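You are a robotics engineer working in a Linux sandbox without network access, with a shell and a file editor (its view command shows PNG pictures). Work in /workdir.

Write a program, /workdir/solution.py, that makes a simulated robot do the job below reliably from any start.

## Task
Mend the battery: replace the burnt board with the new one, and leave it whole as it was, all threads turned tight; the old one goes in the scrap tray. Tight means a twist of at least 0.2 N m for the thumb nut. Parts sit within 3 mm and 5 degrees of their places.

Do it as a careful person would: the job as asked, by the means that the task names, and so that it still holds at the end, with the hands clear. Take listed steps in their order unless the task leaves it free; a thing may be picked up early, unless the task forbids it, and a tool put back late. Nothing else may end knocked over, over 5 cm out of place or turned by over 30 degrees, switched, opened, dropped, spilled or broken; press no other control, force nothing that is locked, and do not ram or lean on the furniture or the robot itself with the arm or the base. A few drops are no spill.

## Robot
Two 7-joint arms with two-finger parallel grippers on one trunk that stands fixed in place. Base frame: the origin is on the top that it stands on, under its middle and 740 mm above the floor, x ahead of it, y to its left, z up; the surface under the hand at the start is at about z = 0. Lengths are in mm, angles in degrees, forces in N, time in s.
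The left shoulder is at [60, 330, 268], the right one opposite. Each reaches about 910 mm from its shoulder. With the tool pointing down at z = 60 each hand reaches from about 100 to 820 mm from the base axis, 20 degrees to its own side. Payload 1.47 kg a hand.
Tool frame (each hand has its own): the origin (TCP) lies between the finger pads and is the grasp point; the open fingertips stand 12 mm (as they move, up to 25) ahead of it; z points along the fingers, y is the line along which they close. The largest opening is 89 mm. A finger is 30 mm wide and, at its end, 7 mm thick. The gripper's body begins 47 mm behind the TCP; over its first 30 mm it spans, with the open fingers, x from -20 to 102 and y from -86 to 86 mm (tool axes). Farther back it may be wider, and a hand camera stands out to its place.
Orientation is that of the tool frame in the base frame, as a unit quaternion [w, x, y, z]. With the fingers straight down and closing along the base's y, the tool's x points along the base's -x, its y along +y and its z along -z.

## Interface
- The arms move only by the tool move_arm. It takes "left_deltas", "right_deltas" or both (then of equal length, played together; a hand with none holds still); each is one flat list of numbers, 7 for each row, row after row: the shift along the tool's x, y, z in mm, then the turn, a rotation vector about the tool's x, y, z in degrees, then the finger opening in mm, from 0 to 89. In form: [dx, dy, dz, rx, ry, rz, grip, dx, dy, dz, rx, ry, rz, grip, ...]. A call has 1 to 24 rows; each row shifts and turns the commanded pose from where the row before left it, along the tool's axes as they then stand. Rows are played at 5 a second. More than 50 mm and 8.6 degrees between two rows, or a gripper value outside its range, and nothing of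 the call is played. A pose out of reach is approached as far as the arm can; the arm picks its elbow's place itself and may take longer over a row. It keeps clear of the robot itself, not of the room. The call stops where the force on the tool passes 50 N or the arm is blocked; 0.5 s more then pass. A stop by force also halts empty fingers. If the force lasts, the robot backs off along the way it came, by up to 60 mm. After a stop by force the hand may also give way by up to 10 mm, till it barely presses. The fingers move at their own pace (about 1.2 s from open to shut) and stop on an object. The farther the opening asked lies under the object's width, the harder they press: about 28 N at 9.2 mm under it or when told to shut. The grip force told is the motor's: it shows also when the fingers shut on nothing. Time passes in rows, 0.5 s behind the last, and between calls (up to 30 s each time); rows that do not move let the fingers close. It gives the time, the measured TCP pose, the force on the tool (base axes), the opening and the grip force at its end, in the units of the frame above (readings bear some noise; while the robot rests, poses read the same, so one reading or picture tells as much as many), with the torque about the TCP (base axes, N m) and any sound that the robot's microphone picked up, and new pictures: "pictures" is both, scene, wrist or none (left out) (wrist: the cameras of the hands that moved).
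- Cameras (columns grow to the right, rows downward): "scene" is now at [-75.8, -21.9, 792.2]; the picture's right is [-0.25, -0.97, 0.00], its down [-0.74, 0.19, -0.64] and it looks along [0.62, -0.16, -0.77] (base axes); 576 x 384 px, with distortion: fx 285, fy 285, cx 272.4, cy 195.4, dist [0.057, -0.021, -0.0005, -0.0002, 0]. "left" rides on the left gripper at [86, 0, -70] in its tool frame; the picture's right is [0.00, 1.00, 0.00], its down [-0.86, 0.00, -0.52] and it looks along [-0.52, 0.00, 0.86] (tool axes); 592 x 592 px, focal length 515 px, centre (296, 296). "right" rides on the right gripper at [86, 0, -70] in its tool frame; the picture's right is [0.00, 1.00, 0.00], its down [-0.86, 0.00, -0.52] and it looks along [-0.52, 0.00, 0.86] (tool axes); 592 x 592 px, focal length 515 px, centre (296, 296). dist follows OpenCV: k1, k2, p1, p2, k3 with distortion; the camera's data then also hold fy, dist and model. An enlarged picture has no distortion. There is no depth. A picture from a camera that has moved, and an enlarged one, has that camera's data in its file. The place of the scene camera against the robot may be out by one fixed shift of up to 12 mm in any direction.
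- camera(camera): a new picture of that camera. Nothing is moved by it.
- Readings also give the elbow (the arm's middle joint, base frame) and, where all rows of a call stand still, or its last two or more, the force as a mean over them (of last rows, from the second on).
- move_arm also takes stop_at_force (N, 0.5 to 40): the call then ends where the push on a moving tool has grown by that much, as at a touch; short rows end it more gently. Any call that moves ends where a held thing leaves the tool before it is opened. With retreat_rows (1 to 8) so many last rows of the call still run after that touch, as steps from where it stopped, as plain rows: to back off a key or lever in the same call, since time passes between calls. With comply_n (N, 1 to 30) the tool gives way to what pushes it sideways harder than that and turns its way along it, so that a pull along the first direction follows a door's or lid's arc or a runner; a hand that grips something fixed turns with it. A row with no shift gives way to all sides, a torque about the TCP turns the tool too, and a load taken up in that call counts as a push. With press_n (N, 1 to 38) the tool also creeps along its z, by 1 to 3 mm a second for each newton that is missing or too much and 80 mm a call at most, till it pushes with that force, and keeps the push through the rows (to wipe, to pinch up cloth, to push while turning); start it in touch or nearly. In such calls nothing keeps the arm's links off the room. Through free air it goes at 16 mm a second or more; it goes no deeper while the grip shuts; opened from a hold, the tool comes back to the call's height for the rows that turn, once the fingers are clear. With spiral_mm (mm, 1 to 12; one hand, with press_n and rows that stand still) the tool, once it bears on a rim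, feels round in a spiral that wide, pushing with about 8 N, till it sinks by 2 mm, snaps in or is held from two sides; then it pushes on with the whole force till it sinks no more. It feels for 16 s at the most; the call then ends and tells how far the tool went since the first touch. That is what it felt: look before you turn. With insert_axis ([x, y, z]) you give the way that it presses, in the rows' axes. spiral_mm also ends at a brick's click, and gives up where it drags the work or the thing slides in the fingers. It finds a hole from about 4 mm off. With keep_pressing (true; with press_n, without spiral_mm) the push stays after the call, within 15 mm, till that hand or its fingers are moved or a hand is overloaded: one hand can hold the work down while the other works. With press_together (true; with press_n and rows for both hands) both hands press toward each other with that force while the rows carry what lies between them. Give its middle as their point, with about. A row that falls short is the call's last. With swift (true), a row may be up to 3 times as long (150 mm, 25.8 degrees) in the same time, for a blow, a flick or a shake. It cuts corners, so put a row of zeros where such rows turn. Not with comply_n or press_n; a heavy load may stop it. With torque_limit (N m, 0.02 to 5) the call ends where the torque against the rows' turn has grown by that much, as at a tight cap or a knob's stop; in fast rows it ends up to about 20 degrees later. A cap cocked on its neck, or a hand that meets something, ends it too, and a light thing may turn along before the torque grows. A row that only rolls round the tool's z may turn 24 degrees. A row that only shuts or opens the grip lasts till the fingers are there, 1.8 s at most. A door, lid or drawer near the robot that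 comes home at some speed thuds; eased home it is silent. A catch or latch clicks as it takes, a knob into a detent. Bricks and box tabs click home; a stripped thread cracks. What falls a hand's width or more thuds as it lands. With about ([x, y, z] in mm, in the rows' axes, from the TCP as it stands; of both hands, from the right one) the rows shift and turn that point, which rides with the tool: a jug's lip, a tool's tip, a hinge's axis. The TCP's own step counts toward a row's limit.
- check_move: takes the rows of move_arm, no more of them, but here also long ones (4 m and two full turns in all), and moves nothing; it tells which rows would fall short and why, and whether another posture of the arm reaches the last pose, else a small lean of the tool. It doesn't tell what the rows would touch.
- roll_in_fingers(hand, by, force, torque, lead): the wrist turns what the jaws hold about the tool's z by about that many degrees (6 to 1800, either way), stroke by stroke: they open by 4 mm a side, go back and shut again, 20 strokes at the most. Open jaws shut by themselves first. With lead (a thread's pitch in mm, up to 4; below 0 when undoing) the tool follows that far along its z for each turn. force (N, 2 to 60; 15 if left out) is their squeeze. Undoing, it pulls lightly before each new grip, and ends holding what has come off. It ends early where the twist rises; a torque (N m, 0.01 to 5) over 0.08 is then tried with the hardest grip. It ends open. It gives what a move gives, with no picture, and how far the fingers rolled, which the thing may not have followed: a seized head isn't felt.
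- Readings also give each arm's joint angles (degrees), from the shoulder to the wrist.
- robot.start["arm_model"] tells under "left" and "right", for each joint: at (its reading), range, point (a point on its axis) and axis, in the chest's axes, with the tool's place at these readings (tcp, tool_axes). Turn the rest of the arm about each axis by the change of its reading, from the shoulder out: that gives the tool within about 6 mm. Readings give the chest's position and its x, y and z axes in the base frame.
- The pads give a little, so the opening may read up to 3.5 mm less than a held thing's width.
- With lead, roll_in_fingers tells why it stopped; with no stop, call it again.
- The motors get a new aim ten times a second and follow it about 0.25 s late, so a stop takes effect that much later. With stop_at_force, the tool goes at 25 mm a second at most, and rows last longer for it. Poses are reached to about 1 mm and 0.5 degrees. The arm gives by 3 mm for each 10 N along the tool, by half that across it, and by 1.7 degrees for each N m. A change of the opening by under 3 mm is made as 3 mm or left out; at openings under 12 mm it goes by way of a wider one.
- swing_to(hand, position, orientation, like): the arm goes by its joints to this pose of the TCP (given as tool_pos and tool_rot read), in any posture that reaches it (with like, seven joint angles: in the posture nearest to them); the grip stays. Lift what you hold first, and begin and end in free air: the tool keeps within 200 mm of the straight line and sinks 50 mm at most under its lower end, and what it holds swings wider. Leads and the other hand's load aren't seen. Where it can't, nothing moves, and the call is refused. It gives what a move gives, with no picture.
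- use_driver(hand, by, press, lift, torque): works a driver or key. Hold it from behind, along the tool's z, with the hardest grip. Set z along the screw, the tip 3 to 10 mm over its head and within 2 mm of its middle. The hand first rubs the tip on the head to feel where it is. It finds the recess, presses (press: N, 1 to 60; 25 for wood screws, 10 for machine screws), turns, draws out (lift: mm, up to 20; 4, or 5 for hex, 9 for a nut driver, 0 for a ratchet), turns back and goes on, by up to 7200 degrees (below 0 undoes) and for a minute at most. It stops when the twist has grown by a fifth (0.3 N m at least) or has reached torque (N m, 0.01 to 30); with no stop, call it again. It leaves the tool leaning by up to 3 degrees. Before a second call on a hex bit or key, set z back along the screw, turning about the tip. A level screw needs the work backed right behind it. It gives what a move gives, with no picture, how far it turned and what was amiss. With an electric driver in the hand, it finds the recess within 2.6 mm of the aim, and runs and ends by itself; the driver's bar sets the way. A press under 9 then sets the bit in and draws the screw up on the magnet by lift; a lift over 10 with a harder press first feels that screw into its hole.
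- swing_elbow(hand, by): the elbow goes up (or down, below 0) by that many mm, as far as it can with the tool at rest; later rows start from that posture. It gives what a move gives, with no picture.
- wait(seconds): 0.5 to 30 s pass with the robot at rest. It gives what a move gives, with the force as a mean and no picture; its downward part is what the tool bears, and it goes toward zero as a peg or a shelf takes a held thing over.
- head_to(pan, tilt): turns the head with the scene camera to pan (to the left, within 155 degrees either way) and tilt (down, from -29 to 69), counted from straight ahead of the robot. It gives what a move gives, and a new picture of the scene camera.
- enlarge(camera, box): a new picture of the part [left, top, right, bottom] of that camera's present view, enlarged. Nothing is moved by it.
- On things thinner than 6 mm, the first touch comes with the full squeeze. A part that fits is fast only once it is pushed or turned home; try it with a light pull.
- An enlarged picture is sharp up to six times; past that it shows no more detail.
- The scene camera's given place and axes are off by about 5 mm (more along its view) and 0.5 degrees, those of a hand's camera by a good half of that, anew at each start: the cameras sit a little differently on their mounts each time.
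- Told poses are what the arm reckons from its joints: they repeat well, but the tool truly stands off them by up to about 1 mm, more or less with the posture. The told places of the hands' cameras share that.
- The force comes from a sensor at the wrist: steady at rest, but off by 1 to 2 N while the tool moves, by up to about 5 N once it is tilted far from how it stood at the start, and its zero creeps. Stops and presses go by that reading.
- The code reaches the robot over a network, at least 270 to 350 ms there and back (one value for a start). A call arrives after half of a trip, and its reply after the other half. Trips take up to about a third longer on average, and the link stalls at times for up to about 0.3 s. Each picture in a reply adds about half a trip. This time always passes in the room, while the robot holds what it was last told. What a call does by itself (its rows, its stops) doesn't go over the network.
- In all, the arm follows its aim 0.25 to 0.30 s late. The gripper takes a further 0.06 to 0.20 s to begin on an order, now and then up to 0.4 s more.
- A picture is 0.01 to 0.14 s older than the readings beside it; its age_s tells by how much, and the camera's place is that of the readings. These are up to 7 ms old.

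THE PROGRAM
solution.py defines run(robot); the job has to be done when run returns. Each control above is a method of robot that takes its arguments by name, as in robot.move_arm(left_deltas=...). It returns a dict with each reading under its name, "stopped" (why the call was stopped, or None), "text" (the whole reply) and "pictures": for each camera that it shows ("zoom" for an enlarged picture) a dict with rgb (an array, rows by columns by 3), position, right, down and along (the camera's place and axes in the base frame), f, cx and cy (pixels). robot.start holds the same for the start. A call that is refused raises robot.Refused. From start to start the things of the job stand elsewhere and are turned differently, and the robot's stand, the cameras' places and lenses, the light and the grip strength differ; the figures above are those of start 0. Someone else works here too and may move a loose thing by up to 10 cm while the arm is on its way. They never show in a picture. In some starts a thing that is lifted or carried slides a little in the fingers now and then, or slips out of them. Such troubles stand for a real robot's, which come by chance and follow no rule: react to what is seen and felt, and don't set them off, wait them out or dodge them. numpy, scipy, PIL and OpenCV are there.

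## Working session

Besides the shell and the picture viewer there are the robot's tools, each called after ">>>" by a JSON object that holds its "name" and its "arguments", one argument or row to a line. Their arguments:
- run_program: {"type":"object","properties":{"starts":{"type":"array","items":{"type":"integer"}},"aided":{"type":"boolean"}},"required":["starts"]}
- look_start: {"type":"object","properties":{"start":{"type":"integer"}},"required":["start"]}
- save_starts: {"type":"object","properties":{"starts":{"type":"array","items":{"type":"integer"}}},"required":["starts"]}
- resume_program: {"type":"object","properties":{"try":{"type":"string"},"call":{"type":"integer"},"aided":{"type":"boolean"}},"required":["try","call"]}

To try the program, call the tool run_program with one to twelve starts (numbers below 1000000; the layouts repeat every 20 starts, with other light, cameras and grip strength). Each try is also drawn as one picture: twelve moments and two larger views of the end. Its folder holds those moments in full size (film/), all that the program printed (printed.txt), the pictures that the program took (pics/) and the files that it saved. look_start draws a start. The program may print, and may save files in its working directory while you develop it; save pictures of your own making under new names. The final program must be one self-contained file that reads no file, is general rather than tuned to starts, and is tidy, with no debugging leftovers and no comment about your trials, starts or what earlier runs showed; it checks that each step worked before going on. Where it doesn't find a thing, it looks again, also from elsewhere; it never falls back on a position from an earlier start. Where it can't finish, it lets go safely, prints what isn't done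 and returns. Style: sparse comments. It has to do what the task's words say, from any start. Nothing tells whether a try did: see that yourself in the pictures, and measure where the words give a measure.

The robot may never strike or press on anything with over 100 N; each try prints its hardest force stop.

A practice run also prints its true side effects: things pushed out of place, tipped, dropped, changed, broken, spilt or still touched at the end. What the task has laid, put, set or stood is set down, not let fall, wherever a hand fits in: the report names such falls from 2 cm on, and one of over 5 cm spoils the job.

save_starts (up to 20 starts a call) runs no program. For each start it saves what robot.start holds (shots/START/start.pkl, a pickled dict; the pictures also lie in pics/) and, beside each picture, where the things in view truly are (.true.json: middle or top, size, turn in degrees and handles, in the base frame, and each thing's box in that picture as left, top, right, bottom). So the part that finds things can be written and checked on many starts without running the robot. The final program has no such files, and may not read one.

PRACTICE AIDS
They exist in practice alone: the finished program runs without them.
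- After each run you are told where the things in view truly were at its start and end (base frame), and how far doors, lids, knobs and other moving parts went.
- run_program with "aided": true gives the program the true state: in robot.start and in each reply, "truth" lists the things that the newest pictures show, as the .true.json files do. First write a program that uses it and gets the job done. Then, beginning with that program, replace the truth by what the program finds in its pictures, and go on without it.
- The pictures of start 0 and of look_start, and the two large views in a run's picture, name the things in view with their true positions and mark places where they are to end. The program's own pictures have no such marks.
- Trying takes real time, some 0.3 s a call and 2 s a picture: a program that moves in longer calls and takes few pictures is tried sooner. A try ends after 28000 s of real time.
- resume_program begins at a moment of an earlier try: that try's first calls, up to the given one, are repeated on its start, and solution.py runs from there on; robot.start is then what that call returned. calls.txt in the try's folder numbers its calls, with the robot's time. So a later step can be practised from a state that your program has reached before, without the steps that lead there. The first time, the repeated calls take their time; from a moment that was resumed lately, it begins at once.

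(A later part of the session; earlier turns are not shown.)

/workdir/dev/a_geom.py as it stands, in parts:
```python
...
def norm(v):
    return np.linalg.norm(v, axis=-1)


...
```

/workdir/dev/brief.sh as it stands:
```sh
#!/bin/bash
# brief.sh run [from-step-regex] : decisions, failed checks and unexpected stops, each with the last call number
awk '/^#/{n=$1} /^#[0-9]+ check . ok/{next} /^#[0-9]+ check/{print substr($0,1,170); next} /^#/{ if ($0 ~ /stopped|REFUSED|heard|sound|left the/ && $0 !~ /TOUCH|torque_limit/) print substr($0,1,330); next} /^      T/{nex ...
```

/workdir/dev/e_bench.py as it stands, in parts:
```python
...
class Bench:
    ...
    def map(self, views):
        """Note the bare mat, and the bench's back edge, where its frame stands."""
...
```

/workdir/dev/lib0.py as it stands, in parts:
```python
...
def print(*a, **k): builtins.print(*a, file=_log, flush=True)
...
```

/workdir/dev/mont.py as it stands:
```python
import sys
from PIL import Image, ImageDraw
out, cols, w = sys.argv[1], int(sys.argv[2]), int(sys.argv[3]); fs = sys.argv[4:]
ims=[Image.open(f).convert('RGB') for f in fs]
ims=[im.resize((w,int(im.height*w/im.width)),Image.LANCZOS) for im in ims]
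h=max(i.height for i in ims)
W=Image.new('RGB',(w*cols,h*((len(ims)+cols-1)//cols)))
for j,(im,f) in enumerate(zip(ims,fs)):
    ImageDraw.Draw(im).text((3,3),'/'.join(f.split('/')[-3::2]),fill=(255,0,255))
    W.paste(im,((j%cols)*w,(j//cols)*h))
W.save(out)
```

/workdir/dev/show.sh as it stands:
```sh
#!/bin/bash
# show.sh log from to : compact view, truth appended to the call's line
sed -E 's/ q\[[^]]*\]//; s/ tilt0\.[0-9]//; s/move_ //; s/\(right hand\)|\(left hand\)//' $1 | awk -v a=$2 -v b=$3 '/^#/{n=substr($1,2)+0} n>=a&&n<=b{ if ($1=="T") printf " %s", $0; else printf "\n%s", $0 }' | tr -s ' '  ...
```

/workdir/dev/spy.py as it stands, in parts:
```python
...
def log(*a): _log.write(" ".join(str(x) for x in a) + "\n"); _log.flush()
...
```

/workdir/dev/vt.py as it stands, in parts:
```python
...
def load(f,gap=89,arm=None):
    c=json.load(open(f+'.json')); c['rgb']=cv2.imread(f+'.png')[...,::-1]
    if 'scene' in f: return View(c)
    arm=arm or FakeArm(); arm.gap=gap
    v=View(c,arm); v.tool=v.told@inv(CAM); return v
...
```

```bash
cd /workdir; dev/brief.sh 015_start3 "take off the hatch"; echo; grep -v "^      T" runs/015_start0/log.txt | cut -c1-250 | tail -32
```

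```text
#104 == take off the hatch
#104 way hatch right 1.8 grip 180/0 (380.0 200.0 0.0|0.1 0.0) rolls -38 -121 stretch 263 543 z 152
#107 seen hatch 0.97 (260.2 -71.4 68.4|90.1 0.1)
#115 in hand hatch [ 0.38 1.16 -0.43] [-0.43 -0.1 0.15] 0.94 1 (379.3 199.2 69.4|-0.1 0.7)
#117 put hatch [0. 0. 0.] height -0.02
#121 seen hatch 1.00 (380.2 200.4 -0.0|-0.1 0.0)
#121 == put the burnt board in the scrap tray
#121 way burnt board left 3.6 grip 0/15 (220.0 -400.0 4.0|-103.6 0.0) rolls 31 29 stretch 318 614 z 136
#127 seen burnt board 0.73 (259.9 -73.4 54.3|-90.0 10.8)
#127 way burnt board left 3.2 grip 0/15 (220.0 -400.0 4.0|-103.6 0.0) rolls 25 29 stretch 297 614 z 140
#130 seen burnt board 0.72 (259.8 -73.2 55.4|-89.8 7.1)
#130 way burnt board left 2.6 grip 0/15 (220.0 -400.0 4.0|-103.6 0.0) rolls 32 29 stretch 339 614 z 141
#133 seen burnt board 0.90 (260.3 -70.4 50.8|-89.8 0.1)
#141 in hand burnt board [-0.41 0.6 -1.92] [-0.28 -0.16 -0.18] 0.98 1 (224.6 -382.7 71.8|-104.0 0.4)
#141 seen scrap tray 0.76 (223.2 -388.5 0.2|76.0 0.0)
#143 put burnt board [0. 0. 0.] height 0.61
#147 seen burnt board 0.93 (223.4 -388.5 5.0|-103.8 0.0)
#147 == fit the new board
#147 way new board right 2.5 grip 180/0 (259.7 -71.6 50.1|-89.9 0.0) rolls -142 -38 stretch 482 257 z 148
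#151 check R right hand would fall short: row 9, 10, 11, 12 (row 9: the arm would meet the other arm; short by 17.0 mm and 2.0 degrees; another posture of the arm reaches
#152 check R right hand would fall short: row 9, 10, 11, 12 (row 9: the arm would meet the other arm; short by 16.0 mm and 2.0 degrees; another posture of the arm reaches
#153 check R right hand would fall short: row 9, 10, 11, 12, 13 (row 9: the arm would meet the other arm; short by 54.0 mm and 5.0 degrees; another posture of the arm rea
#154 check R right hand would fall short: row 9, 10, 11, 12, 13 (row 9: the arm would meet the other arm; short by 29.0 mm and 3.0 degrees; another posture of the arm rea
#154 way new board right 2.5 grip 0/0 (259.7 -71.6 50.1|-89.9 0.0) rolls 38 142 stretch 482 257 z 148
#155 check R right hand would fall short: row 9, 10, 11, 12 (row 9: the arm would meet the other arm; short by 18.0 mm and 3.0 degrees; another posture of the arm reaches
#156 check R right hand would fall short: row 9, 10, 11, 12 (row 9: the arm would meet the other arm; short by 13.0 mm and 2.0 degrees; another posture of the arm reaches
#157 check R right hand would fall short: row 9, 10, 11, 12, 13 (row 9: the arm would meet the other arm; short by 57.0 mm and 13.0 degrees; another posture of the arm re
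#158 check R right hand would fall short: row 9, 10, 11, 12, 13 (row 9: the arm would meet the other arm; short by 39.0 mm and 7.0 degrees; another posture of the arm rea
#158 way new board right 3.9 grip 180/15 (259.7 -71.6 50.1|-89.9 0.0) rolls -145 -45 stretch 537 206 z 149
#159 check R right hand would fall short: row 12 (row 12: the arm would meet the other arm; short by 15.0 mm and 0.0 degrees; another posture of the arm reaches the last 
#160 check R right hand would fall short: row 12 (row 12: the arm would meet the other arm; short by 15.0 mm and 0.0 degrees; another posture of the arm reaches the last 
#161 check R right hand would fall short: row 9, 10, 11, 12, 13 (row 9: the arm would meet the other arm; short by 29.0 mm and 3.0 degrees; another posture of the arm rea
#162 check R right hand would fall short: row 10, 11, 12, 13 (row 10: the arm would meet the other arm; short by 148.0 mm and 0.0 degrees; another posture of the arm reac
#162 way new board right 4.1 grip -0/-15 (259.7 -71.6 50.1|-89.9 0.0) rolls 35 135 stretch 537 206 z 149
#165 seen new board 0.97 (196.8 227.7 0.5|41.7 0.1)
#165 way new board right 1.8 grip 0/0 (259.7 -71.6 50.1|-89.9 0.0) rolls 35 142 stretch 498 257 z 148
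#166 check R right hand would fall short: row 2, 3, 4, 5, 6 (row 2: the arm would meet the other arm; short by 4.0 mm and 7.0 degrees; another posture of the arm reaches 
#167 check R right hand would fall short: row 2, 3, 4, 5, 6 (row 2: the arm would meet the other arm; short by 4.0 mm and 7.0 degrees; another posture of the arm reaches 
#168 check R right hand would fall short: row 2, 3, 4, 5, 6 (row 2: the arm would meet the other arm; short by 6.0 mm and 10.0 degrees; another posture of the arm reaches
#169 check R right hand would fall short: row 1, 2, 3, 4, 5, 6 (row 1: the arm would meet the other arm; short by 23.0 mm and 0.0 degrees; another posture of the arm reac
#169 way new board right 2.1 grip 180/0 (259.7 -71.6 50.1|-89.9 0.0) rolls -145 -38 stretch 498 257 z 148
#170 check R right hand would fall short: row 6, 7, 8, 9, 10, 11 (row 6: the arm would meet the other arm; short by 0.0 mm and 7.0 degrees; another posture of the arm rea
#171 check R right hand would fall short: row 6, 7, 8, 9, 10, 11 (row 6: the arm would meet the other arm; short by 0.0 mm and 8.0 degrees; another posture of the arm rea
#172 check R right hand would fall short: row 2, 3, 4, 5, 6, 7, 8, 9, 10, 11, 12, 13, 14 (row 2: the arm would meet the other arm; short by 0.0 mm and 4.0 degrees; anothe
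#173 check R right hand would fall short: row 1, 2, 3, 4, 5, 6, 7, 8, 9, 10, 11, 12, 13, 14, 15, 16, 17 (row 1: the arm would meet the other arm; short by 23.0 mm and 0.0
#173 way new board right 2.2 grip -90/0 (259.7 -71.6 50.1|-89.9 0.0) rolls 125 -128 stretch 498 257 z 148
#174 check R right hand would fall short: row 4, 5, 6, 7, 8, 9 (row 4: the arm would meet the other arm; short by 2.0 mm and 13.0 degrees; another posture of the arm reac
#175 check R right hand would fall short: row 4, 5, 6, 7, 8, 9 (row 4: the arm would meet the other arm; short by 2.0 mm and 13.0 degrees; another posture of the arm reac
#176 check R right hand would fall short: row 2, 3, 4, 5, 6, 7, 8 (row 2: the arm would meet the other arm; short by 1.0 mm and 9.0 degrees; another posture of the arm re
#177 check R right hand would fall short: row 1, 2, 3, 4, 5, 6, 7, 8 (row 1: the arm would meet the other arm; short by 23.0 mm and 0.0 degrees; another posture of the ar
#177 way new board right 3.4 grip -0/-15 (259.7 -71.6 50.1|-89.9 0.0) rolls 32 135 stretch 556 206 z 149
#180 seen new board 0.93 (197.1 227.9 0.4|41.6 0.1)
#188 in hand new board [ 1.85 0.03 -2.89] [0.1 4.05 0.08] 0.94 2 (258.3 -92.0 115.0|-90.0 3.9)
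#188 pack (259.9 -41.8 0.3|-89.9 0.0) 1.00
#190 put new board [0. 0. 0.] height 0.04
#194 seen new board 0.77 (259.4 -71.2 50.4|-89.9 0.0)
#194 pack (260.0 -41.8 0.6|-89.9 0.1) 0.96
#194 == fit the hatch
#194 way hatch right 0.0 grip 180/0 (260.1 -71.8 68.6|-89.9 0.0) rolls -121 -38 stretch 544 263 z 153
#198 seen hatch 0.99 (380.2 200.7 0.2|-0.1 0.0)
#206 in hand hatch [-0.85 0.28 0.6 ] [-0.21 0.37 0.09] 0.96 1 (259.8 -73.2 139.6|-89.9 0.5)
#206 pack (260.0 -41.8 0.6|-89.9 0.0) 0.00
#208 put hatch [0. 0. 0.] height -0.37
#212 seen hatch 0.97 (260.2 -71.9 68.3|90.1 0.1)
#212 pack (259.8 -41.3 0.7|-89.9 0.0) 1.00
#212 == screw a thumb nut on tight
#212 way thumb nut right 0.0 grip 0/0 (259.8 -1.3 77.7|-59.9 0.0) rolls 48 119 stretch 398 320 z 158
#215 seen thumb nut 0.94 (380.0 19.7 0.1|0.0 0.0)
#220 MISSING thumb nut
#224 seen thumb nut 1.00 (341.8 -57.7 0.0|0.0 0.0)
#224 way thumb nut right 2.0 grip 0/0 (259.8 -1.3 77.7|-59.9 0.0) rolls 44 119 stretch 316 320 z 158
#227 seen thumb nut 0.96 (344.9 -56.9 4.2|0.0 3.3)
#236 in hand thumb nut [-1.74 0.56 -2.35] [-1.28 2.17 0.02] 0.99 1 (261.1 -1.7 144.9|178.4 2.3)
#236 pack (260.0 -41.3 0.5|-90.0 0.0) 1.00
#238 in hand thumb nut [-0.23 -0.2 -0.57] [-0.27 0.16 0. ] 1.00 1 (259.9 -1.5 86.4|178.4 0.5)
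#240 nut [0. 0. 0.] height 78.10
#264 strokes 10 turns 6.638888888888888
#282 twists [0.07 0.06 0.08 0.14 0.07 0.02 0.11 0.18 0.22 0.24 0.23 0.22 0.16 0.12]
#284 seated [ 0.21 -0.15 -0.75] 0.96
#284 == screw a thumb nut on tight
#284 way thumb nut right 0.0 grip 0/0 (260.0 -141.3 77.5|-60.0 0.0) rolls 53 103 stretch 461 216 z 156
#287 seen thumb nut 0.90 (382.9 98.2 0.1|0.0 0.0)
#296 in hand thumb nut [ 0.72 0.98 -3.43] [ 0.03 0.32 -0. ] 0.94 1 (256.5 -141.1 143.8|162.9 0.4)
#296 pack (259.2 -41.4 0.5|-90.0 0.0) 0.59
#298 in hand thumb nut [-0.13 -0.19 0.11] [ 0.29 0.2 -0. ] 0.97 1 (258.0 -140.8 86.6|162.9 0.7)
#300 nut [0. 0. 0.] height 80.33
#302 in hand thumb nut [ 0.4 0.24 -0.08] [ 0.13 -0.11 -0. ] 0.97 1 (259.6 -141.7 86.3|163.4 0.3)
#304 nut [0. 0. 0.] height 78.05
#328 strokes 10 turns 6.638888888888888
#346 twists [ 0.03 0.02 0.1 0.15 0.1 0.05 -0.01 0.13 0.18 0.27 0.26 0.21 0.18 0.1 ]
#348 seated [ 0.12 -0.34 -0.27] 0.92
#348 == check the closed pack
#351 closed 0.85

#17 move_ L {'pictures': 'wrist'} t33 n1 g89.0 p[501.8,-47.7,179.8] yaw-5.7 tilt0.3 q[62,25,-26,93,12,63,27] F[-0.2,0.0,-0.2] Mz-0.01 gap88.9/0 
#18 check L ok
#19 move_ L  t37 n13 g89.0 p[622.0,-48.2,179.8] yaw71.2 tilt0.2 q[51,52,-35,54,27,81,93] F[0.0,0.1,0.1] Mz0.00 gap88.9/0 
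#20 move_ L {'pictures': 'wrist'} t38 n1 g89.0 p[621.8,-48.3,179.8] yaw71.0 tilt0.2 q[51,52,-35,54,27,80,93] F[0.0,0.2,0.0] Mz0.00 gap88.9/0 
   calibrated left (539.8 -40.7 0.0|-0.1 0.2) 0.90 [ 3.   -0.87  2.59] [-0.16 -0.02  0.22]
#21 check L ok
#22 move_ L  t42 n17 g89.0 p[380.8,2.7,337.0] yaw59.3 tilt0.6 q[84,-5,-36,103,-3,80,107] F[-0.1,0.1,-0.1] Mz-0.01 gap88.9/0 the left forearm leant on something, up to 42 N / stopped in row 11 (left hand): the arm was blocked (forearm on something out
#23 move_ L  t44 n2 g89.0 p[380.9,3.1,336.6] yaw59.3 tilt0.6 q[84,-5,-36,103,-3,80,107] F[-0.1,0.0,0.0] Mz-0.01 gap88.9/0 the left forearm leant on something, up to 28 N
Traceback (most recent call last):
  File "solution.py", line 1303, in run
    step()
    ~~~~^^
  File "solution.py", line 1106, in measure_pack
    fitters = [arm for arm in arms if self.calibrate(arm)]
                                      ~~~~~~~~~~~~~~^^^^^
  File "solution.py", line 1115, in calibrate
    self.use(arm)
    ~~~~~~~~^^^^^
  File "solution.py", line 751, in use
    if self.travel(idle, idle.posed(p, np.clip(idle.present_roll(), -120, 120))):
       ~~~~~~~~~~~^^^^^^^^^^^^^^^^^^^^^^^^^^^^^^^^^^^^^^^^^^^^^^^^^^^^^^^^^^^^^^
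  File "solution.py", line 735, in travel
    arm.follow(stations)
    ~~~~~~~~~~^^^^^^^^^^
  File "solution.py", line 272, in follow
    raise Trouble(f"the {self.side} arm was stopped ({stopped})")
<run_path>.Trouble: the left arm was stopped (stopped in row 11 (left hand): the arm was blocked (forearm on something outside); the commanded pose is now the measured one)

#24 move_ L  t45 n1 g89.0 p[380.8,3.1,336.6] yaw59.3 tilt0.6 q[84,-5,-36,103,-3,80,107] F[0.0,0.1,0.0] Mz-0.01 gap88.9/0 the left forearm leant on something, up to 13 N
#25 move_ L  t46 n1 g89.0 p[380.8,3.1,336.6] yaw59.3 tilt0.6 q[84,-5,-36,103,-3,80,107] F[0.0,0.1,0.0] Mz-0.01 gap88.9/0 the left forearm leant on something, up to 13 N
#26 move_ R  t47 n1 g89.0 p[205.4,-581.6,470.3] yaw60.1 tilt0.3 q[12,-44,-34,101,-26,115,-85] F[-0.2,-0.6,-0.5] Mz0.00 gap88.9/0 the left forearm leant on something, up to 13 N
#27 move_ R  t48 n1 g89.0 p[205.4,-581.6,470.3] yaw60.1 tilt0.3 q[12,-44,-34,101,-26,115,-85] F[0.1,-0.6,-0.5] Mz0.00 gap88.9/0 the left forearm leant on something, up to 13 N
```

View /workdir/runs/015_start0/film.png

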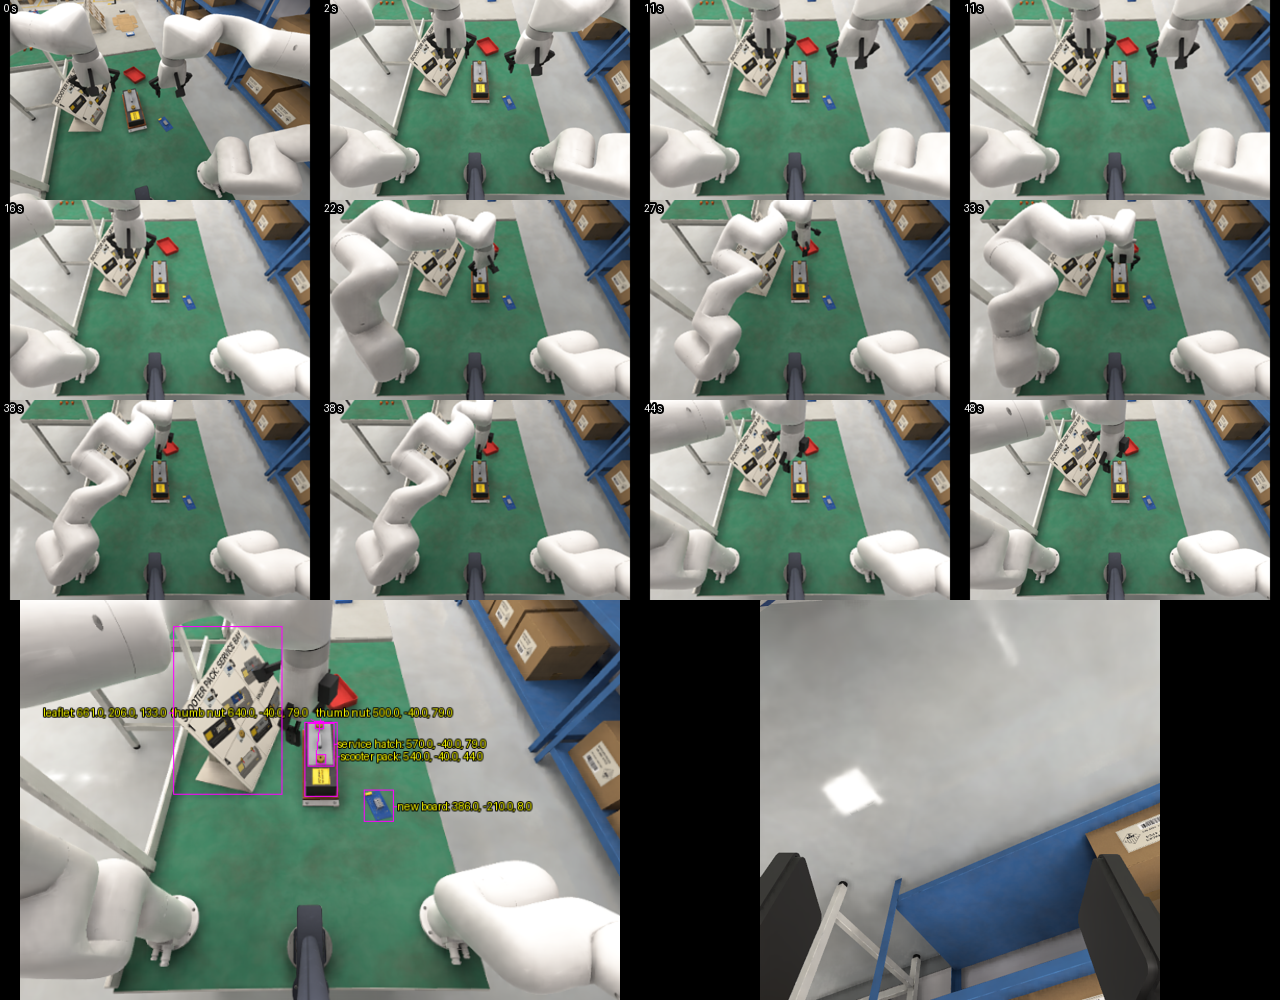

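```bash
cd /workdir; cat > solution.py <<'E'
def run(robot):
    s = robot.start
    print(s["left_elbow"], s["left_joint angles"], s["left_tool_pos"])
    for pan, tilt in ((65, 15), (65, -10), (100, 20), (40, 0)):
        robot.head_to(pan=pan, tilt=tilt)
E
```

```text
(no output)
```

>>> {"name": "resume_program", "arguments": {
  "try": "015_start0",
  "call": 22
}}

```text
start 0: the program ran to its end; ended at 51 s after 4 calls; force stops 0; side effects: none; picture: runs/016_start0/film.png
truly, at the start (base frame, mm): new board middle [386.0, -210.0, 8.0], turned 16.0 degrees; service hatch middle [570.0, -40.0, 79.0], turned 0.0 degrees; thumb nut middle [500.0, -40.0, 79.0], turned 0.0 degrees; thumb nut middle [640.0, -40.0, 79.0], turned 0.0 degrees; scrap top [873.0, -109.0, 4.0], turned 27.0 degrees; scooter pack middle [540.0, -40.0, 44.0], turned 0.0 degrees; leaflet middle [661.0, 206.0, 133.0], turned -16.0 degrees
truly, at the end (base frame, mm): service hatch middle [570.0, -40.0, 79.0], turned 0.0 degrees; thumb nut middle [500.0, -40.0, 79.0], turned 0.0 degrees; thumb nut middle [640.0, -40.0, 79.0], turned 0.0 degrees; scrap top [873.0, -109.0, 4.0], turned 27.0 degrees; scooter pack middle [540.0, -40.0, 44.0], turned 0.0 degrees; leaflet middle [661.0, 206.0, 133.0], turned -16.0 degrees
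[93.0, 318.9, 564.0] [84.6, -5.5, -36.8, 103.9, -3.8, 80.2, 107.9] [380.8, 2.6, 337.2]
```

```bash
cd /workdir; ls runs/016_start0/pics; python3 dev/mont.py tmp/m.png 2 576 $(ls runs/016_start0/pics/*scene.png | tail -4); python3 - <<'E'
import pickle,numpy as np
s=pickle.load(open('/workdir/shots/0/start.pkl','rb'))
for side in ('left','right'): print(s['arm_model'][side])
E
```

```text
030_scene.json
030_scene.png
031_scene.json
031_scene.png
032_scene.json
032_scene.png
033_scene.json
033_scene.png
{'at': [39.69, -12.27, -1.4, 105.81, -0.18, 86.48, -141.7], 'range': [[-175.0, 175.0], [-116.0, 118.0], [-175.0, 175.0], [-3.0, 181.0], [-175.0, 175.0], [-95.0, 178.0], [-175.0, 175.0]], 'point': [[60.0, 330.0, 0.0], [60.0, 330.0, 0.0], [12.1, 369.8, 286.3], [52.4, 338.0, 297.5], [324.5, 123.3, 353.6], [324.5, 123.3, 353.6], [384.0, 76.0, 256.6]], 'axis': [[0.0, 0.0, -1.0], [0.6387, 0.7695, 0.0], [0.1635, -0.1357, -0.9772], [0.6201, 0.7845, -0.0052], [-0.7828, 0.6192, 0.0619], [0.6203, 0.7844, -0.002], [0.0017, 0.0013, 1.0]], 'slides': [False, False, False, False, False, False, False], 'tcp': [383.7, 75.8, 106.8], 'tool_axes': [[-1.0, 0.0007, 0.0017], [0.0007, 1.0, -0.0013], [-0.0017, -0.0013, -1.0]]}
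{'at': [61.48, -36.87, -24.93, 127.87, -14.67, 86.44, -138.0], 'range': [[-175.0, 175.0], [-116.0, 118.0], [-175.0, 175.0], [-3.0, 181.0], [-175.0, 175.0], [-95.0, 178.0], [-175.0, 175.0]], 'point': [[60.0, -330.0, 0.0], [60.0, -330.0, 0.0], [-23.9, -484.5, 234.4], [13.7, -461.6, 263.0], [284.3, -244.3, 316.7], [284.3, -244.3, 316.7], [340.8, -193.4, 219.8]], 'axis': [[0.0, 0.0, 1.0], [-0.8786, 0.4775, 0.0], [-0.2865, -0.5272, 0.8], [-0.6358, 0.7293, 0.2529], [0.7416, 0.668, -0.0616], [-0.6692, 0.7431, 0.0001], [0.0004, 0.0005, -1.0]], 'slides': [False, False, False, False, False, False, False], 'tcp': [340.8, -193.3, 70.0], 'tool_axes': [[-1.0, -0.0001, -0.0004], [-0.0001, 1.0, 0.0005], [0.0004, 0.0005, -1.0]]}
```

View /workdir/tmp/m.png

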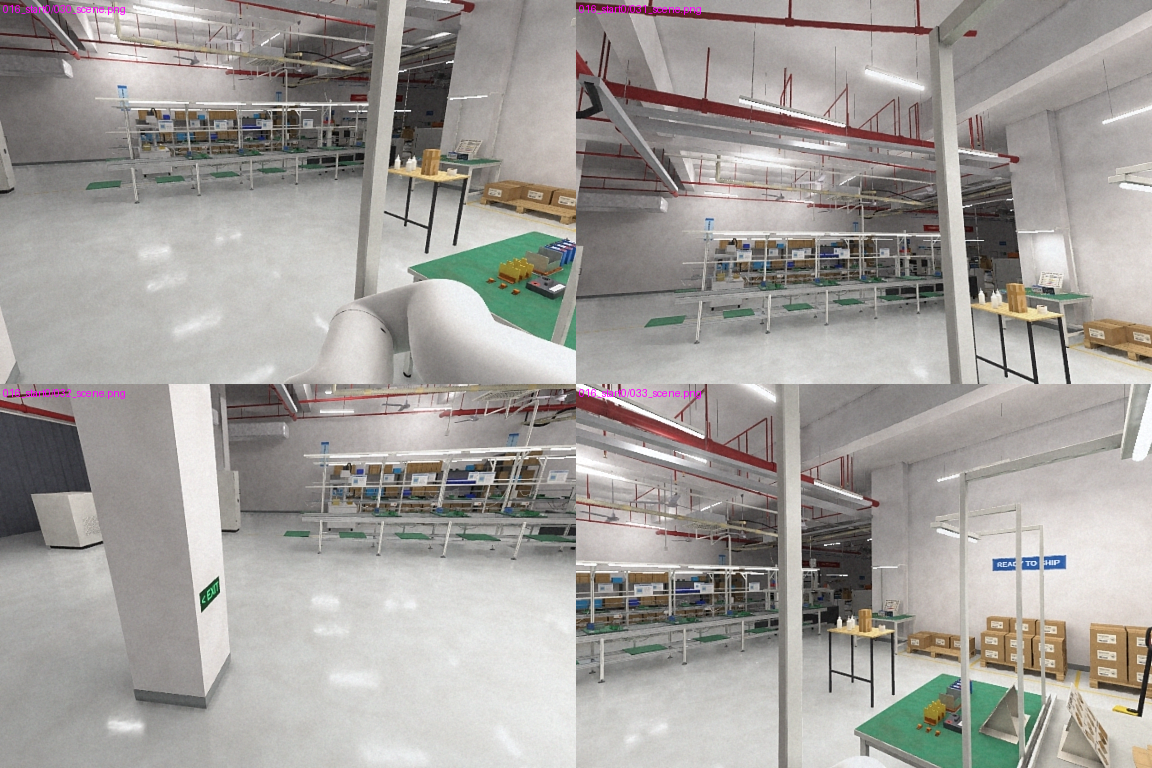

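```bash
cd /workdir; cat > dev/elbow.py <<'E'
import pickle,re,sys,glob,numpy as np
from scipy.spatial.transform import Rotation as Ro
s=pickle.load(open('/workdir/shots/0/start.pkl','rb'))
def fk(side,q):
    m=s['arm_model'][side]; T=np.eye(4); P=[];A=[]
    for p,a,q0,qq in zip(m['point'],m['axis'],m['at'],q):
        p=np.array(p);a=np.array(a); P.append(T[:3,:3]@p+T[:3,3]+[0,0,268]); A.append(T[:3,:3]@a)
        R=Ro.from_rotvec(a*np.radians(qq-q0)).as_matrix(); M=np.eye(4); M[:3,:3]=R; M[:3,3]=p-R@p; T=T@M
    return np.array(P),np.array(A)
def desc(side,q):
    P,A=fk(side,q); S,E,W=P[0],P[3],P[4]; d=(W-S)/np.linalg.norm(W-S); left=np.cross([0,0,1],d); left/=np.linalg.norm(left); up=np.cross(d,left)
    return 'E%s W%s bear %.0f stretch %.0f swivel(left+) %.0f'%(E.round().astype(int),W.round().astype(int),np.degrees(np.arctan2(d[1],d[0])),np.linalg.norm(W-S),np.degrees(np.arctan2((E-S)@left,(E-S)@up)))
if __name__=='__main__':
    if sys.argv[1]=='starts':
        for i in map(int,sys.argv[2:]):
            t=pickle.load(open(f'/workdir/shots/{i}/start.pkl','rb'))
            for side in ('left','right'): print(i,side,desc(side,t[side+'_joint angles']))
    else:
        last={}
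        for l in open(glob.glob('/workdir/runs/%s*/log.txt'%sys.argv[1])[0]):
            m=re.match(r'#(\d+) move_ (.).* p\[(.*?)\].* q\[(.*?)\]',l)
            if m:
                side='left' if m[2]=='L' else 'right'; p=np.array(eval(m[3]))
                if side not in last or np.linalg.norm(p-last[side])>90: print(m[1],m[2],p.round(),m[4],desc(side,eval(m[4]))); last[side]=p
E
python3 dev/elbow.py starts 0 5 6 9 10 16; python3 dev/elbow.py 015_start0;  python3 dev/elbow.py 015_start3 | head -36
```

```text
0 left E[ 52 338 565] W[324 123 622] bear -38 stretch 488 swivel(left+) 0
0 right E[  14 -462  531] W[ 284 -244  585] bear 21 stretch 397 swivel(left+) -25
5 left E[ 88 304 563] W[387 127 518] bear -32 stretch 459 swivel(left+) -2
5 right E[  29 -438  544] W[ 296 -220  615] bear 25 stretch 434 swivel(left+) -21
6 left E[ 65 459 536] W[392 331 537] bear 0 stretch 428 swivel(left+) 32
6 right E[   4 -349  560] W[ 305 -168  576] bear 34 stretch 426 swivel(left+) 4
9 left E[ 38 358 564] W[318 147 586] bear -35 stretch 448 swivel(left+) 2
9 right E[  53 -496  515] W[ 334 -298  589] bear 7 stretch 423 swivel(left+) -42
10 left E[  9 397 554] W[298 198 569] bear -29 stretch 406 swivel(left+) 8
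10 right E[  86 -434  546] W[ 369 -227  531] bear 18 stretch 419 swivel(left+) -26
16 left E[ 26 362 562] W[311 163 607] bear -34 stretch 454 swivel(left+) 2
16 right E[   3 -482  518] W[ 267 -273  618] bear 16 stretch 411 swivel(left+) -32
2 L [384.  76. 375.] 39,-12,-1,105,0,86,-141 E[ 53 337 566] W[326 124 625] bear -38 stretch 491 swivel(left+) 0
3 R [ 341. -193.  370.] 61,-35,-24,122,-13,91,-138 E[  16 -453  536] W[ 287 -243  614] bear 21 stretch 423 swivel(left+) -24
5 R [ 205. -582.  470.] 12,-44,-34,100,-25,115,-85 E[-102 -395  509] W[ 132 -545  723] bear -72 stretch 509 swivel(left+) -61
7 L [542. -48. 291.] 39,28,-1,67,0,83,-110 E[204 215 502] W[477   0 549] bear -38 stretch 602 swivel(left+) -1
10 L [481. -48. 180.] 41,20,0,98,0,61,-104 E[173 232 525] W[429  10 433] bear -41 stretch 515 swivel(left+) 0
13 L [642. -48. 180.] 38,55,-12,42,10,83,-38 E[279 173 394] W[575 -13 432] bear -34 stretch 640 swivel(left+) -10
16 L [502. -48. 180.] 62,25,-26,93,12,63,27 E[159 194 514] W[437  -6 436] bear -42 stretch 532 swivel(left+) -11
19 L [622. -48. 180.] 51,52,-35,54,27,81,93 E[245 149 414] W[553 -20 427] bear -35 stretch 625 swivel(left+) -28
22 L [381.   3. 337.] 84,-5,-36,103,-3,80,107 E[ 92 317 564] W[327  57 587] bear -46 stretch 498 swivel(left+) 4
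2 L [382.  88. 370.] 47,-14,-9,108,-2,85,-141 E[ 52 351 565] W[326 137 617] bear -36 stretch 479 swivel(left+) 3
3 R [ 462. -312.  371.] 71,-27,-52,107,-21,90,-157 E[  65 -442  544] W[ 393 -339  618] bear -2 stretch 483 swivel(left+) -31
18 R [ 205. -581.  470.] 13,-44,-34,100,-26,115,-84 E[-101 -397  509] W[ 135 -544  723] bear -71 stretch 509 swivel(left+) -61
20 L [252. -66. 289.] 32,-8,30,115,4,72,106 E[ 50 305 565] W[217  -1 532] bear -65 stretch 452 swivel(left+) -5
23 L [252.  -6. 179.] 31,-13,27,138,7,54,98 E[ 30 320 564] W[216  57 424] bear -60 stretch 351 swivel(left+) -7
26 L [ 252. -166.  179.] 38,17,33,106,-11,59,42 E[143 229 535] W[242 -91 430] bear -67 stretch 487 swivel(left+) 10
29 L [252. -26. 180.] 28,-10,32,134,6,54,-40 E[ 41 309 564] W[215  36 429] bear -62 stretch 370 swivel(left+) -6
32 L [ 252. -146.  179.] 33,13,37,111,-9,58,-97 E[132 245 544] W[236 -71 432] bear -66 stretch 468 swivel(left+) 8
35 L [204. 581. 470.] -23,-32,-21,102,-11,107,-90 E[-52 303 542] W[152 526 720] bear 65 stretch 501 swivel(left+) 26
38 R [260. -50. 289.] 60,-26,-4,131,-2,74,-108 E[  22 -402  554] W[ 216 -110  540] bear 55 stretch 383 swivel(left+) -2
41 R [260.  10. 179.] 61,-10,-2,136,0,54,-104 E[  62 -330  566] W[227 -53 427] bear 59 stretch 360 swivel(left+) -0
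44 R [ 261. -150.  180.] 40,-38,0,158,0,60,-35 E[ -47 -419  531] W[ 210 -204  427] bear 40 stretch 253 swivel(left+) -0
47 R [260. -10. 180.] 34,-15,22,140,7,54,29 E[  25 -330  564] W[220 -72 425] bear 58 stretch 342 swivel(left+) 6
50 R [ 260. -130.  179.] 20,-38,23,156,16,60,90 E[ -81 -359  529] W[ 197 -171  426] bear 49 stretch 263 swivel(left+) 18
53 R [260.  -1. 169.] 17,-15,40,139,12,53,109 E[  15 -309  561] W[213 -58 417] bear 61 stretch 346 swivel(left+) 11
69 R [380.  20. 115.] 29,10,18,125,-4,45,50 E[ 140 -267  548] W[337 -43 363] bear 46 stretch 410 swivel(left+) -3
79 R [ 260. -140.  170.] 23,-38,19,158,14,59,107 E[ -77 -370  529] W[ 199 -182  419] bear 47 stretch 253 swivel(left+) 14
96 R [383.  98. 115.] 67,21,-15,110,7,50,48 E[ 132 -195  523] W[332  44 361] bear 54 stretch 472 swivel(left+) 5
106 R [259. -70. 168.] 67,-24,-14,150,-7,54,-31 E[  43 -402  556] W[ 220 -133  415] bear 51 stretch 293 swivel(left+) -7
114 R [380. 200. 100.] 65,36,-8,88,6,55,-124 E[ 157 -139  475] W[337 135 349] bear 59 stretch 548 swivel(left+) 5
123 R [ 343. -280.  471.] 47,-32,-21,102,-11,107,-104 E[  -4 -426  542] W[ 276 -310  720] bear 5 stretch 502 swivel(left+) -26
125 L [259. -52. 152.] 13,-12,47,143,29,35,-51 E[ 26 298 562] W[202  57 378] bear -63 stretch 327 swivel(left+) -9
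140 L [ 224. -380.  105.] 54,55,34,66,-26,52,-16 E[192  98 400] W[ 244 -242  330] bear -72 stretch 604 swivel(left+) 27
149 L [336. 368. 371.] -22,-36,6,125,8,93,-39 E[-58 276 536] W[269 372 618] bear 11 stretch 410 swivel(left+) -7
150 L [204. 582. 470.] -43,-29,-10,103,-4,105,-23 E[-17 271 549] W[163 522 716] bear 62 stretch 498 swivel(left+) 11
164 R [205. 225.  98.] 67,37,6,84,4,70,32 E[ 140 -127  471] W[238 192 362] bear 71 stretch 559 swivel(left+) -4
187 R [258. -93. 149.] 49,-34,-5,164,11,39,126 E[ -16 -424  540] W[ 200 -198  379] bear 43 stretch 222 swivel(left+) -3
196 R [336.  84. 151.] 63,8,-8,121,5,47,-20 E[ 108 -251  551] W[291   6 396] bear 55 stretch 427 swivel(left+) 1
197 R [380. 200. 100.] 56,36,3,87,-2,56,-119 E[ 178 -151  474] W[347 132 353] bear 58 stretch 551 swivel(left+) -2
205 R [260. -72. 169.] 54,-23,-2,150,0,54,-37 E[  23 -385  558] W[ 217 -131  414] bear 52 stretch 293 swivel(left+) -1
214 R [379.  20.  96.] 43,11,3,126,0,42,47 E[ 137 -255  546] W[337 -45 348] bear 46 stretch 406 swivel(left+) -1
223 R [380.  19. 260.] 42,0,4,111,0,68,47 E[  96 -292  561] W[338 -42 511] bear 46 stretch 468 swivel(left+) -0
226 R [341. -58.  96.] 39,-2,4,143,0,38,43 E[  90 -301  563] W[ 292 -113  345] bear 43 stretch 327 swivel(left+) 0
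234 R [267.  -6. 173.] 63,-12,-5,139,-1,52,-105 E[  60 -341  566] W[227 -68 421] bear 58 stretch 346 swivel(left+) -1
286 R [381.  98.  97.] 38,22,15,111,-8,47,59 E[ 175 -223  521] W[350  28 348] bear 51 stretch 468 swivel(left+) -6
294 R [ 269. -122.  172.] 39,-31,5,155,2,56,-107 E[ -25 -393  546] W[ 217 -173  418] bear 45 stretch 268 swivel(left+) 3
```

View /workdir/shots/6/pics/000_scene.png

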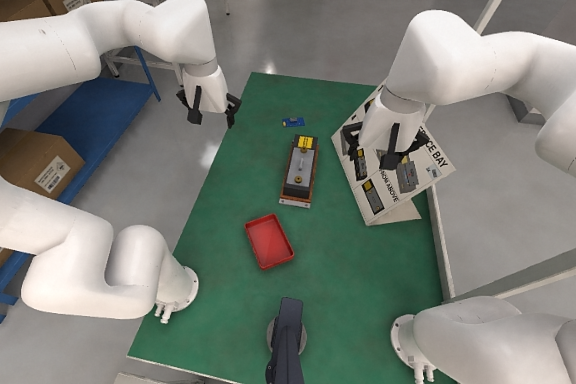

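```bash
cd /workdir; dev/show.sh runs/015_start3/log.txt 133 143 170; dev/show.sh runs/015_start3/log.txt 215 221 170;  dev/show.sh runs/015_start3/log.txt 287 308 170
```

```text
#133 L {'pictures': 'wrist'} t338 n1 g60.0 p[271.9,-54.7,156.0] yaw-88.2 tilt16.0 F[-0.5,0.5,-0.2] Mz0.01 gap60.1/0 
 sight burnt board 55.3913635273432 like 0.82 (260.3 -70.4 50.9|-89.9 0.6) 0.91
 seen burnt board 0.90 (260.3 -70.4 50.8|-89.8 0.1)
#134 L t339 n2 g25.0 p[259.9,-60.0,118.8] yaw-90.1 tilt15.2 F[-0.7,0.4,0.0] Mz0.04 gap24.8/0 
#135 L {'stop_at_force': 8} t342 n9 g25.0 p[259.8,-68.8,84.5] yaw-90.1 tilt15.2 F[-0.9,0.2,-0.1] Mz0.03 gap24.8/0 
#136 L t343 n1 g6.0 p[259.8,-68.7,84.5] yaw-90.1 tilt15.2 F[-0.6,0.4,0.2] Mz0.02 gap18.0/28 
#137 L {'stop_at_force': 12} t345 n5 g6.0 p[260.3,-68.9,104.7] yaw-89.9 tilt15.2 F[-0.7,0.6,0.0] Mz0.03 gap18.0/28 T (burntb,[261,-71,78],-90,0)
#138 L t347 n2 g6.0 p[260.2,-68.5,139.5] yaw-89.9 tilt15.2 F[-0.4,0.3,-0.4] Mz0.01 gap18.0/28 T (burntb,[261,-70,113],-90,0)
#139 check L ok
#140 L t350 n12 g6.0 p[224.3,-380.4,104.9] yaw-103.9 tilt15.2 F[-0.3,0.3,0.1] Mz-0.01 gap18.0/28 T (burntb,[224,-382,79],-104,0)
#141 L {'pictures': 'wrist'} t351 n1 g6.0 p[224.3,-380.4,105.3] yaw-103.9 tilt15.2 F[-0.4,0.3,-0.3] Mz0.00 gap18.0/28 
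 in hand burnt board [-0.41 0.6 -1.92] [-0.28 -0.16 -0.18] 0.98 1 (224.6 -382.7 71.8|-104.0 0.4)
 sight scrap tray 0.0 like 0.55 (223.2 -388.5 0.3|76.0 0.1) 0.97
 seen scrap tray 0.76 (223.2 -388.5 0.2|76.0 0.0)
#142 L t353 n2 g6.0 p[222.9,-386.6,69.6] yaw-104.0 tilt14.9 F[-0.3,0.5,-0.5] Mz0.02 gap18.0/28 T (burntb,[223,-388,43],-104,0)
#143 L {'stop_at_force': 4} t359 n23 g6.0 p[223.6,-387.3,38.3] yaw-104.0 tilt15.1 F[-0.7,0.3,1.6] Mz0.03 gap18.0/28 T (burntb,[224,-389,12],-104,0)
 put burnt board [0. 0. 0.] height 0.61

#215 R {'pictures': 'wrist'} t467 n1 g60.0 p[379.2,19.4,96.2] yaw0.2 F[-0.2,-0.5,0.3] Mz0.01 gap60.1/0 
 sight thumb nut 0.05941201436132281 like 1.00 (381.3 19.7 1.8|0.0 1.2) 0.94
 seen thumb nut 0.94 (380.0 19.7 0.1|0.0 0.0)
#216 R t468 n2 g36.0 p[379.1,19.3,62.6] yaw-0.3 F[-0.1,-0.8,0.2] Mz0.01 gap36.0/0 T (thumbn,[345,-50,8],-45,0)
#217 R {'stop_at_force': 8} t471 n9 g36.0 p[379.4,19.9,26.7] yaw-0.3 F[-0.1,-0.5,0.4] Mz0.01 gap36.0/0 T (thumbn,[342,-56,8],-45,0)
#218 R t473 n1 g13.2 p[379.4,19.9,26.8] yaw-0.3 F[-0.1,-0.5,0.4] Mz0.01 gap13.3/0 
#219 R t474 n1 g36.0 p[379.4,19.9,26.8] yaw-0.3 F[-0.2,-0.5,0.4] Mz0.01 gap36.0/0 
#220 R t476 n3 g36.0 p[379.5,19.1,97.3] yaw-0.3 F[-0.2,-0.9,0.4] Mz0.00 gap36.0/0 
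 MISSING thumb nut
#221 R t477 n3 g89.0 p[379.5,19.1,136.6] yaw-0.3 F[0.3,-0.5,0.1] Mz0.00 gap88.6/0 

#287 R {'pictures': 'wrist'} t618 n1 g60.0 p[381.5,98.0,97.1] yaw-0.5 F[-0.5,-0.4,0.2] Mz0.01 gap60.1/0 
 sight thumb nut 0.057704200792255536 like 1.00 (384.2 98.2 2.0|0.0 1.0) 0.96
 seen thumb nut 0.90 (382.9 98.2 0.1|0.0 0.0)
#288 R t620 n2 g36.0 p[381.9,97.8,62.9] yaw-0.5 F[-0.1,-0.7,0.1] Mz0.00 gap36.0/0 
#289 R {'stop_at_force': 8} t622 n9 g36.0 p[381.8,97.7,27.0] yaw-0.5 F[-0.7,-0.3,0.3] Mz0.01 gap36.0/0 
#290 R t624 n1 g13.2 p[382.1,97.9,27.4] yaw-0.5 F[-0.2,-0.7,0.4] Mz0.01 gap25.2/28 T (thumbn,[383,98,8],-15,0)
#291 R {'stop_at_force': 12} t626 n5 g13.2 p[382.4,98.2,47.2] yaw-0.5 F[-0.1,-0.5,-0.4] Mz0.01 gap25.2/28 T (thumbn,[383,98,27],-15,0)
#292 R t627 n2 g13.2 p[382.4,98.5,81.7] yaw-0.5 F[-0.2,-0.6,-0.4] Mz0.01 gap25.2/28 T (thumbn,[383,98,62],-15,0)
#293 check R ok
#294 R t633 n24 g13.2 p[269.4,-121.7,172.0] yaw149.8 F[-0.4,-0.2,-0.9] Mz0.01 gap25.2/29 T (thumbn,[269,-121,149],135,1)
#295 R t635 n3 g13.2 p[257.7,-140.2,174.5] yaw163.0 F[0.1,-0.2,-0.3] Mz0.01 gap25.2/28 T (thumbn,[257,-140,151],148,0)
#296 R {'pictures': 'wrist'} t636 n1 g13.2 p[257.6,-140.3,174.2] yaw162.9 F[0.1,-0.4,-0.4] Mz0.00 gap25.2/28 
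 in hand thumb nut [ 0.72 0.98 -3.43] [ 0.03 0.32 -0. ] 0.94 1 (256.5 -141.1 143.8|162.9 0.4)
 pack (259.2 -41.4 0.5|-90.0 0.0) 0.59
#297 R t638 n3 g13.2 p[258.8,-140.2,116.8] yaw163.0 F[-0.2,-0.6,-0.1] Mz0.01 gap25.2/28 T (thumbn,[258,-140,93],148,0)
#298 R {'pictures': 'wrist'} t638 n1 g13.2 p[258.9,-140.1,116.9] yaw162.9 F[-0.3,-0.7,-0.2] Mz0.00 gap25.2/28 
 in hand thumb nut [-0.13 -0.19 0.11] [ 0.29 0.2 -0. ] 0.97 1 (258.0 -140.8 86.6|162.9 0.7)
#299 R t640 n2 g13.2 p[258.9,-140.2,114.7] yaw162.9 F[0.2,-0.6,-0.2] Mz0.01 gap25.2/28 T (thumbn,[258,-140,91],148,0)
#300 R {'stop_at_force': 4} t642 n9 g13.2 p[258.8,-140.1,111.2] yaw162.9 F[-0.2,-0.3,0.7] Mz0.01 gap25.2/29 stopped in row 7 : TOUCH T (thumbn,[258,-140,88],148,0)
 nut [0. 0. 0.] height 80.33
#301 R t644 n2 g13.2 p[261.1,-141.0,116.9] yaw163.6 F[-0.4,-0.7,-0.4] Mz0.01 gap25.2/28 T (thumbn,[260,-141,93],149,0)
#302 R {'pictures': 'wrist'} t644 n1 g13.2 p[261.0,-141.1,116.7] yaw163.4 F[0.0,-0.5,-0.3] Mz0.01 gap25.2/28 
 in hand thumb nut [ 0.4 0.24 -0.08] [ 0.13 -0.11 -0. ] 0.97 1 (259.6 -141.7 86.3|163.4 0.3)
#303 R t646 n2 g13.2 p[261.7,-141.0,114.8] yaw163.5 F[-0.5,-0.6,-0.2] Mz0.01 gap25.2/28 T (thumbn,[261,-140,91],149,0)
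#304 R {'stop_at_force': 4} t648 n9 g13.2 p[261.4,-141.0,109.0] yaw163.5 F[-0.2,-0.7,0.2] Mz0.01 gap25.2/28 stopped in row 7 : TOUCH T (thumbn,[260,-141,85],148,0)
 nut [0. 0. 0.] height 78.05
#305 R {'torque_limit': 0.15} t656 n24 g13.2 p[259.0,-140.0,108.5] yaw-25.1 F[1.3,2.8,-1.5] Mz0.03 gap25.2/28 T (newboa,[260,-71,58],-90,0) (thumbn,[260,-141,85],-40,0)
#306 R {'torque_limit': 0.15} t658 n6 g13.2 p[259.7,-139.3,108.3] yaw-74.5 F[2.0,2.1,-2.1] Mz0.04 gap25.2/28 T (thumbn,[260,-141,85],-89,0)
#307 R t660 n3 g13.2 p[259.3,-139.4,108.4] yaw-74.5 F[3.8,4.8,-9.3] Mz0.01 gap25.2/28 T (newboa,[259,-71,58],-90,0)
#308 R t661 n1 g13.2 p[259.3,-139.4,108.3] yaw-74.5 F[1.7,1.9,-1.5] Mz0.02 gap25.2/28 
```

```bash
cd /workdir; grep -h -o "stopped in row.*" runs/01[0-5]*/log.txt | sed -E 's/row [0-9]+/row N/; s/(left|right) hand/H/' | sort | uniq -c | sort -rn | cut -c1-260 | head; grep -h "swing" runs/0*/log.txt | cut -c1-330 | head -4; grep -n "swing_to" dev/p*.py | head -3
```

```text
     25 stopped in row N (H): TOUCH
      4 stopped in row N (H): the torque grew by the amount asked; the commanded pose is now the measured one
      1 stopped in row N (H): the force on the tool passed its limit at 53 N (the readings are from after the stop); the commanded pose is now the measured one
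      1 stopped in row N (H): the arm was blocked (forearm on something outside); the commanded pose is now the measured one)
      1 stopped in row N (H): the arm was blocked (forearm on something outside); the commanded pose is now the measured one
left swing | p [329.4 450.3 380.4] yaw 0.3 q [-12.1 -34.8  -7.8 122.6  -4.6  91.8 -18.3] F [ 0.3  0.7 -0.2] M [-0.11  0.05  0.  ] gap 88.8 0.1 t 3.4
right swing | p [299.8 -99.8 249.5] yaw 0.0 q [ 36.3 -28.    6.6 139.6   3.1  68.3  41. ] F [ 0.3 -0.2 -0.3] M [0.02 0.03 0.01] gap 88.8 0.1 t 8.2
right swing | p [ 329.5 -450.6  379.8] yaw -0.1 q [-11.9 -34.5  -8.  122.5  -4.5  91.9 -18.6] F [ 0.2  0.1 -0.2] M [-0.02  0.02  0.  ] gap 88.8 0.1 t 13.8
left swing | p [329.3 450.  380.1] yaw 0.2 q [-12.5 -34.9  -7.6 122.8  -4.2  91.6 -18.7] F [ 0.3  0.1 -0.1] M [-0.03  0.05  0.  ] gap 88.7 0.0 t 3.5
dev/p6.py:32:    r = robot.swing_to(hand="left", position=[330, 450, 380], orientation=[0, 1, 0, 0], like=[-24, -30, 0, 110, 0, 100, -24]); L.take(r); L.sync(); L.say("swing"); print(brief(r), r["left_elbow"])
dev/p6.py:34:    r = robot.swing_to(hand="right", position=[300, -100, 250], orientation=[0, 1, 0, 0], like=[44, -30, 0, 130, 0, 80, 44]); R.take(r); R.sync(); R.say("swing"); print(brief(r), r["right_elbow"])
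dev/p6.py:39:    r = robot.swing_to(hand="right", position=[330, -450, 380], orientation=[0, 1, 0, 0], like=[-24, -30, 0, 110, 0, 100, -24]); R.take(r); R.sync(); R.say("swing")
```

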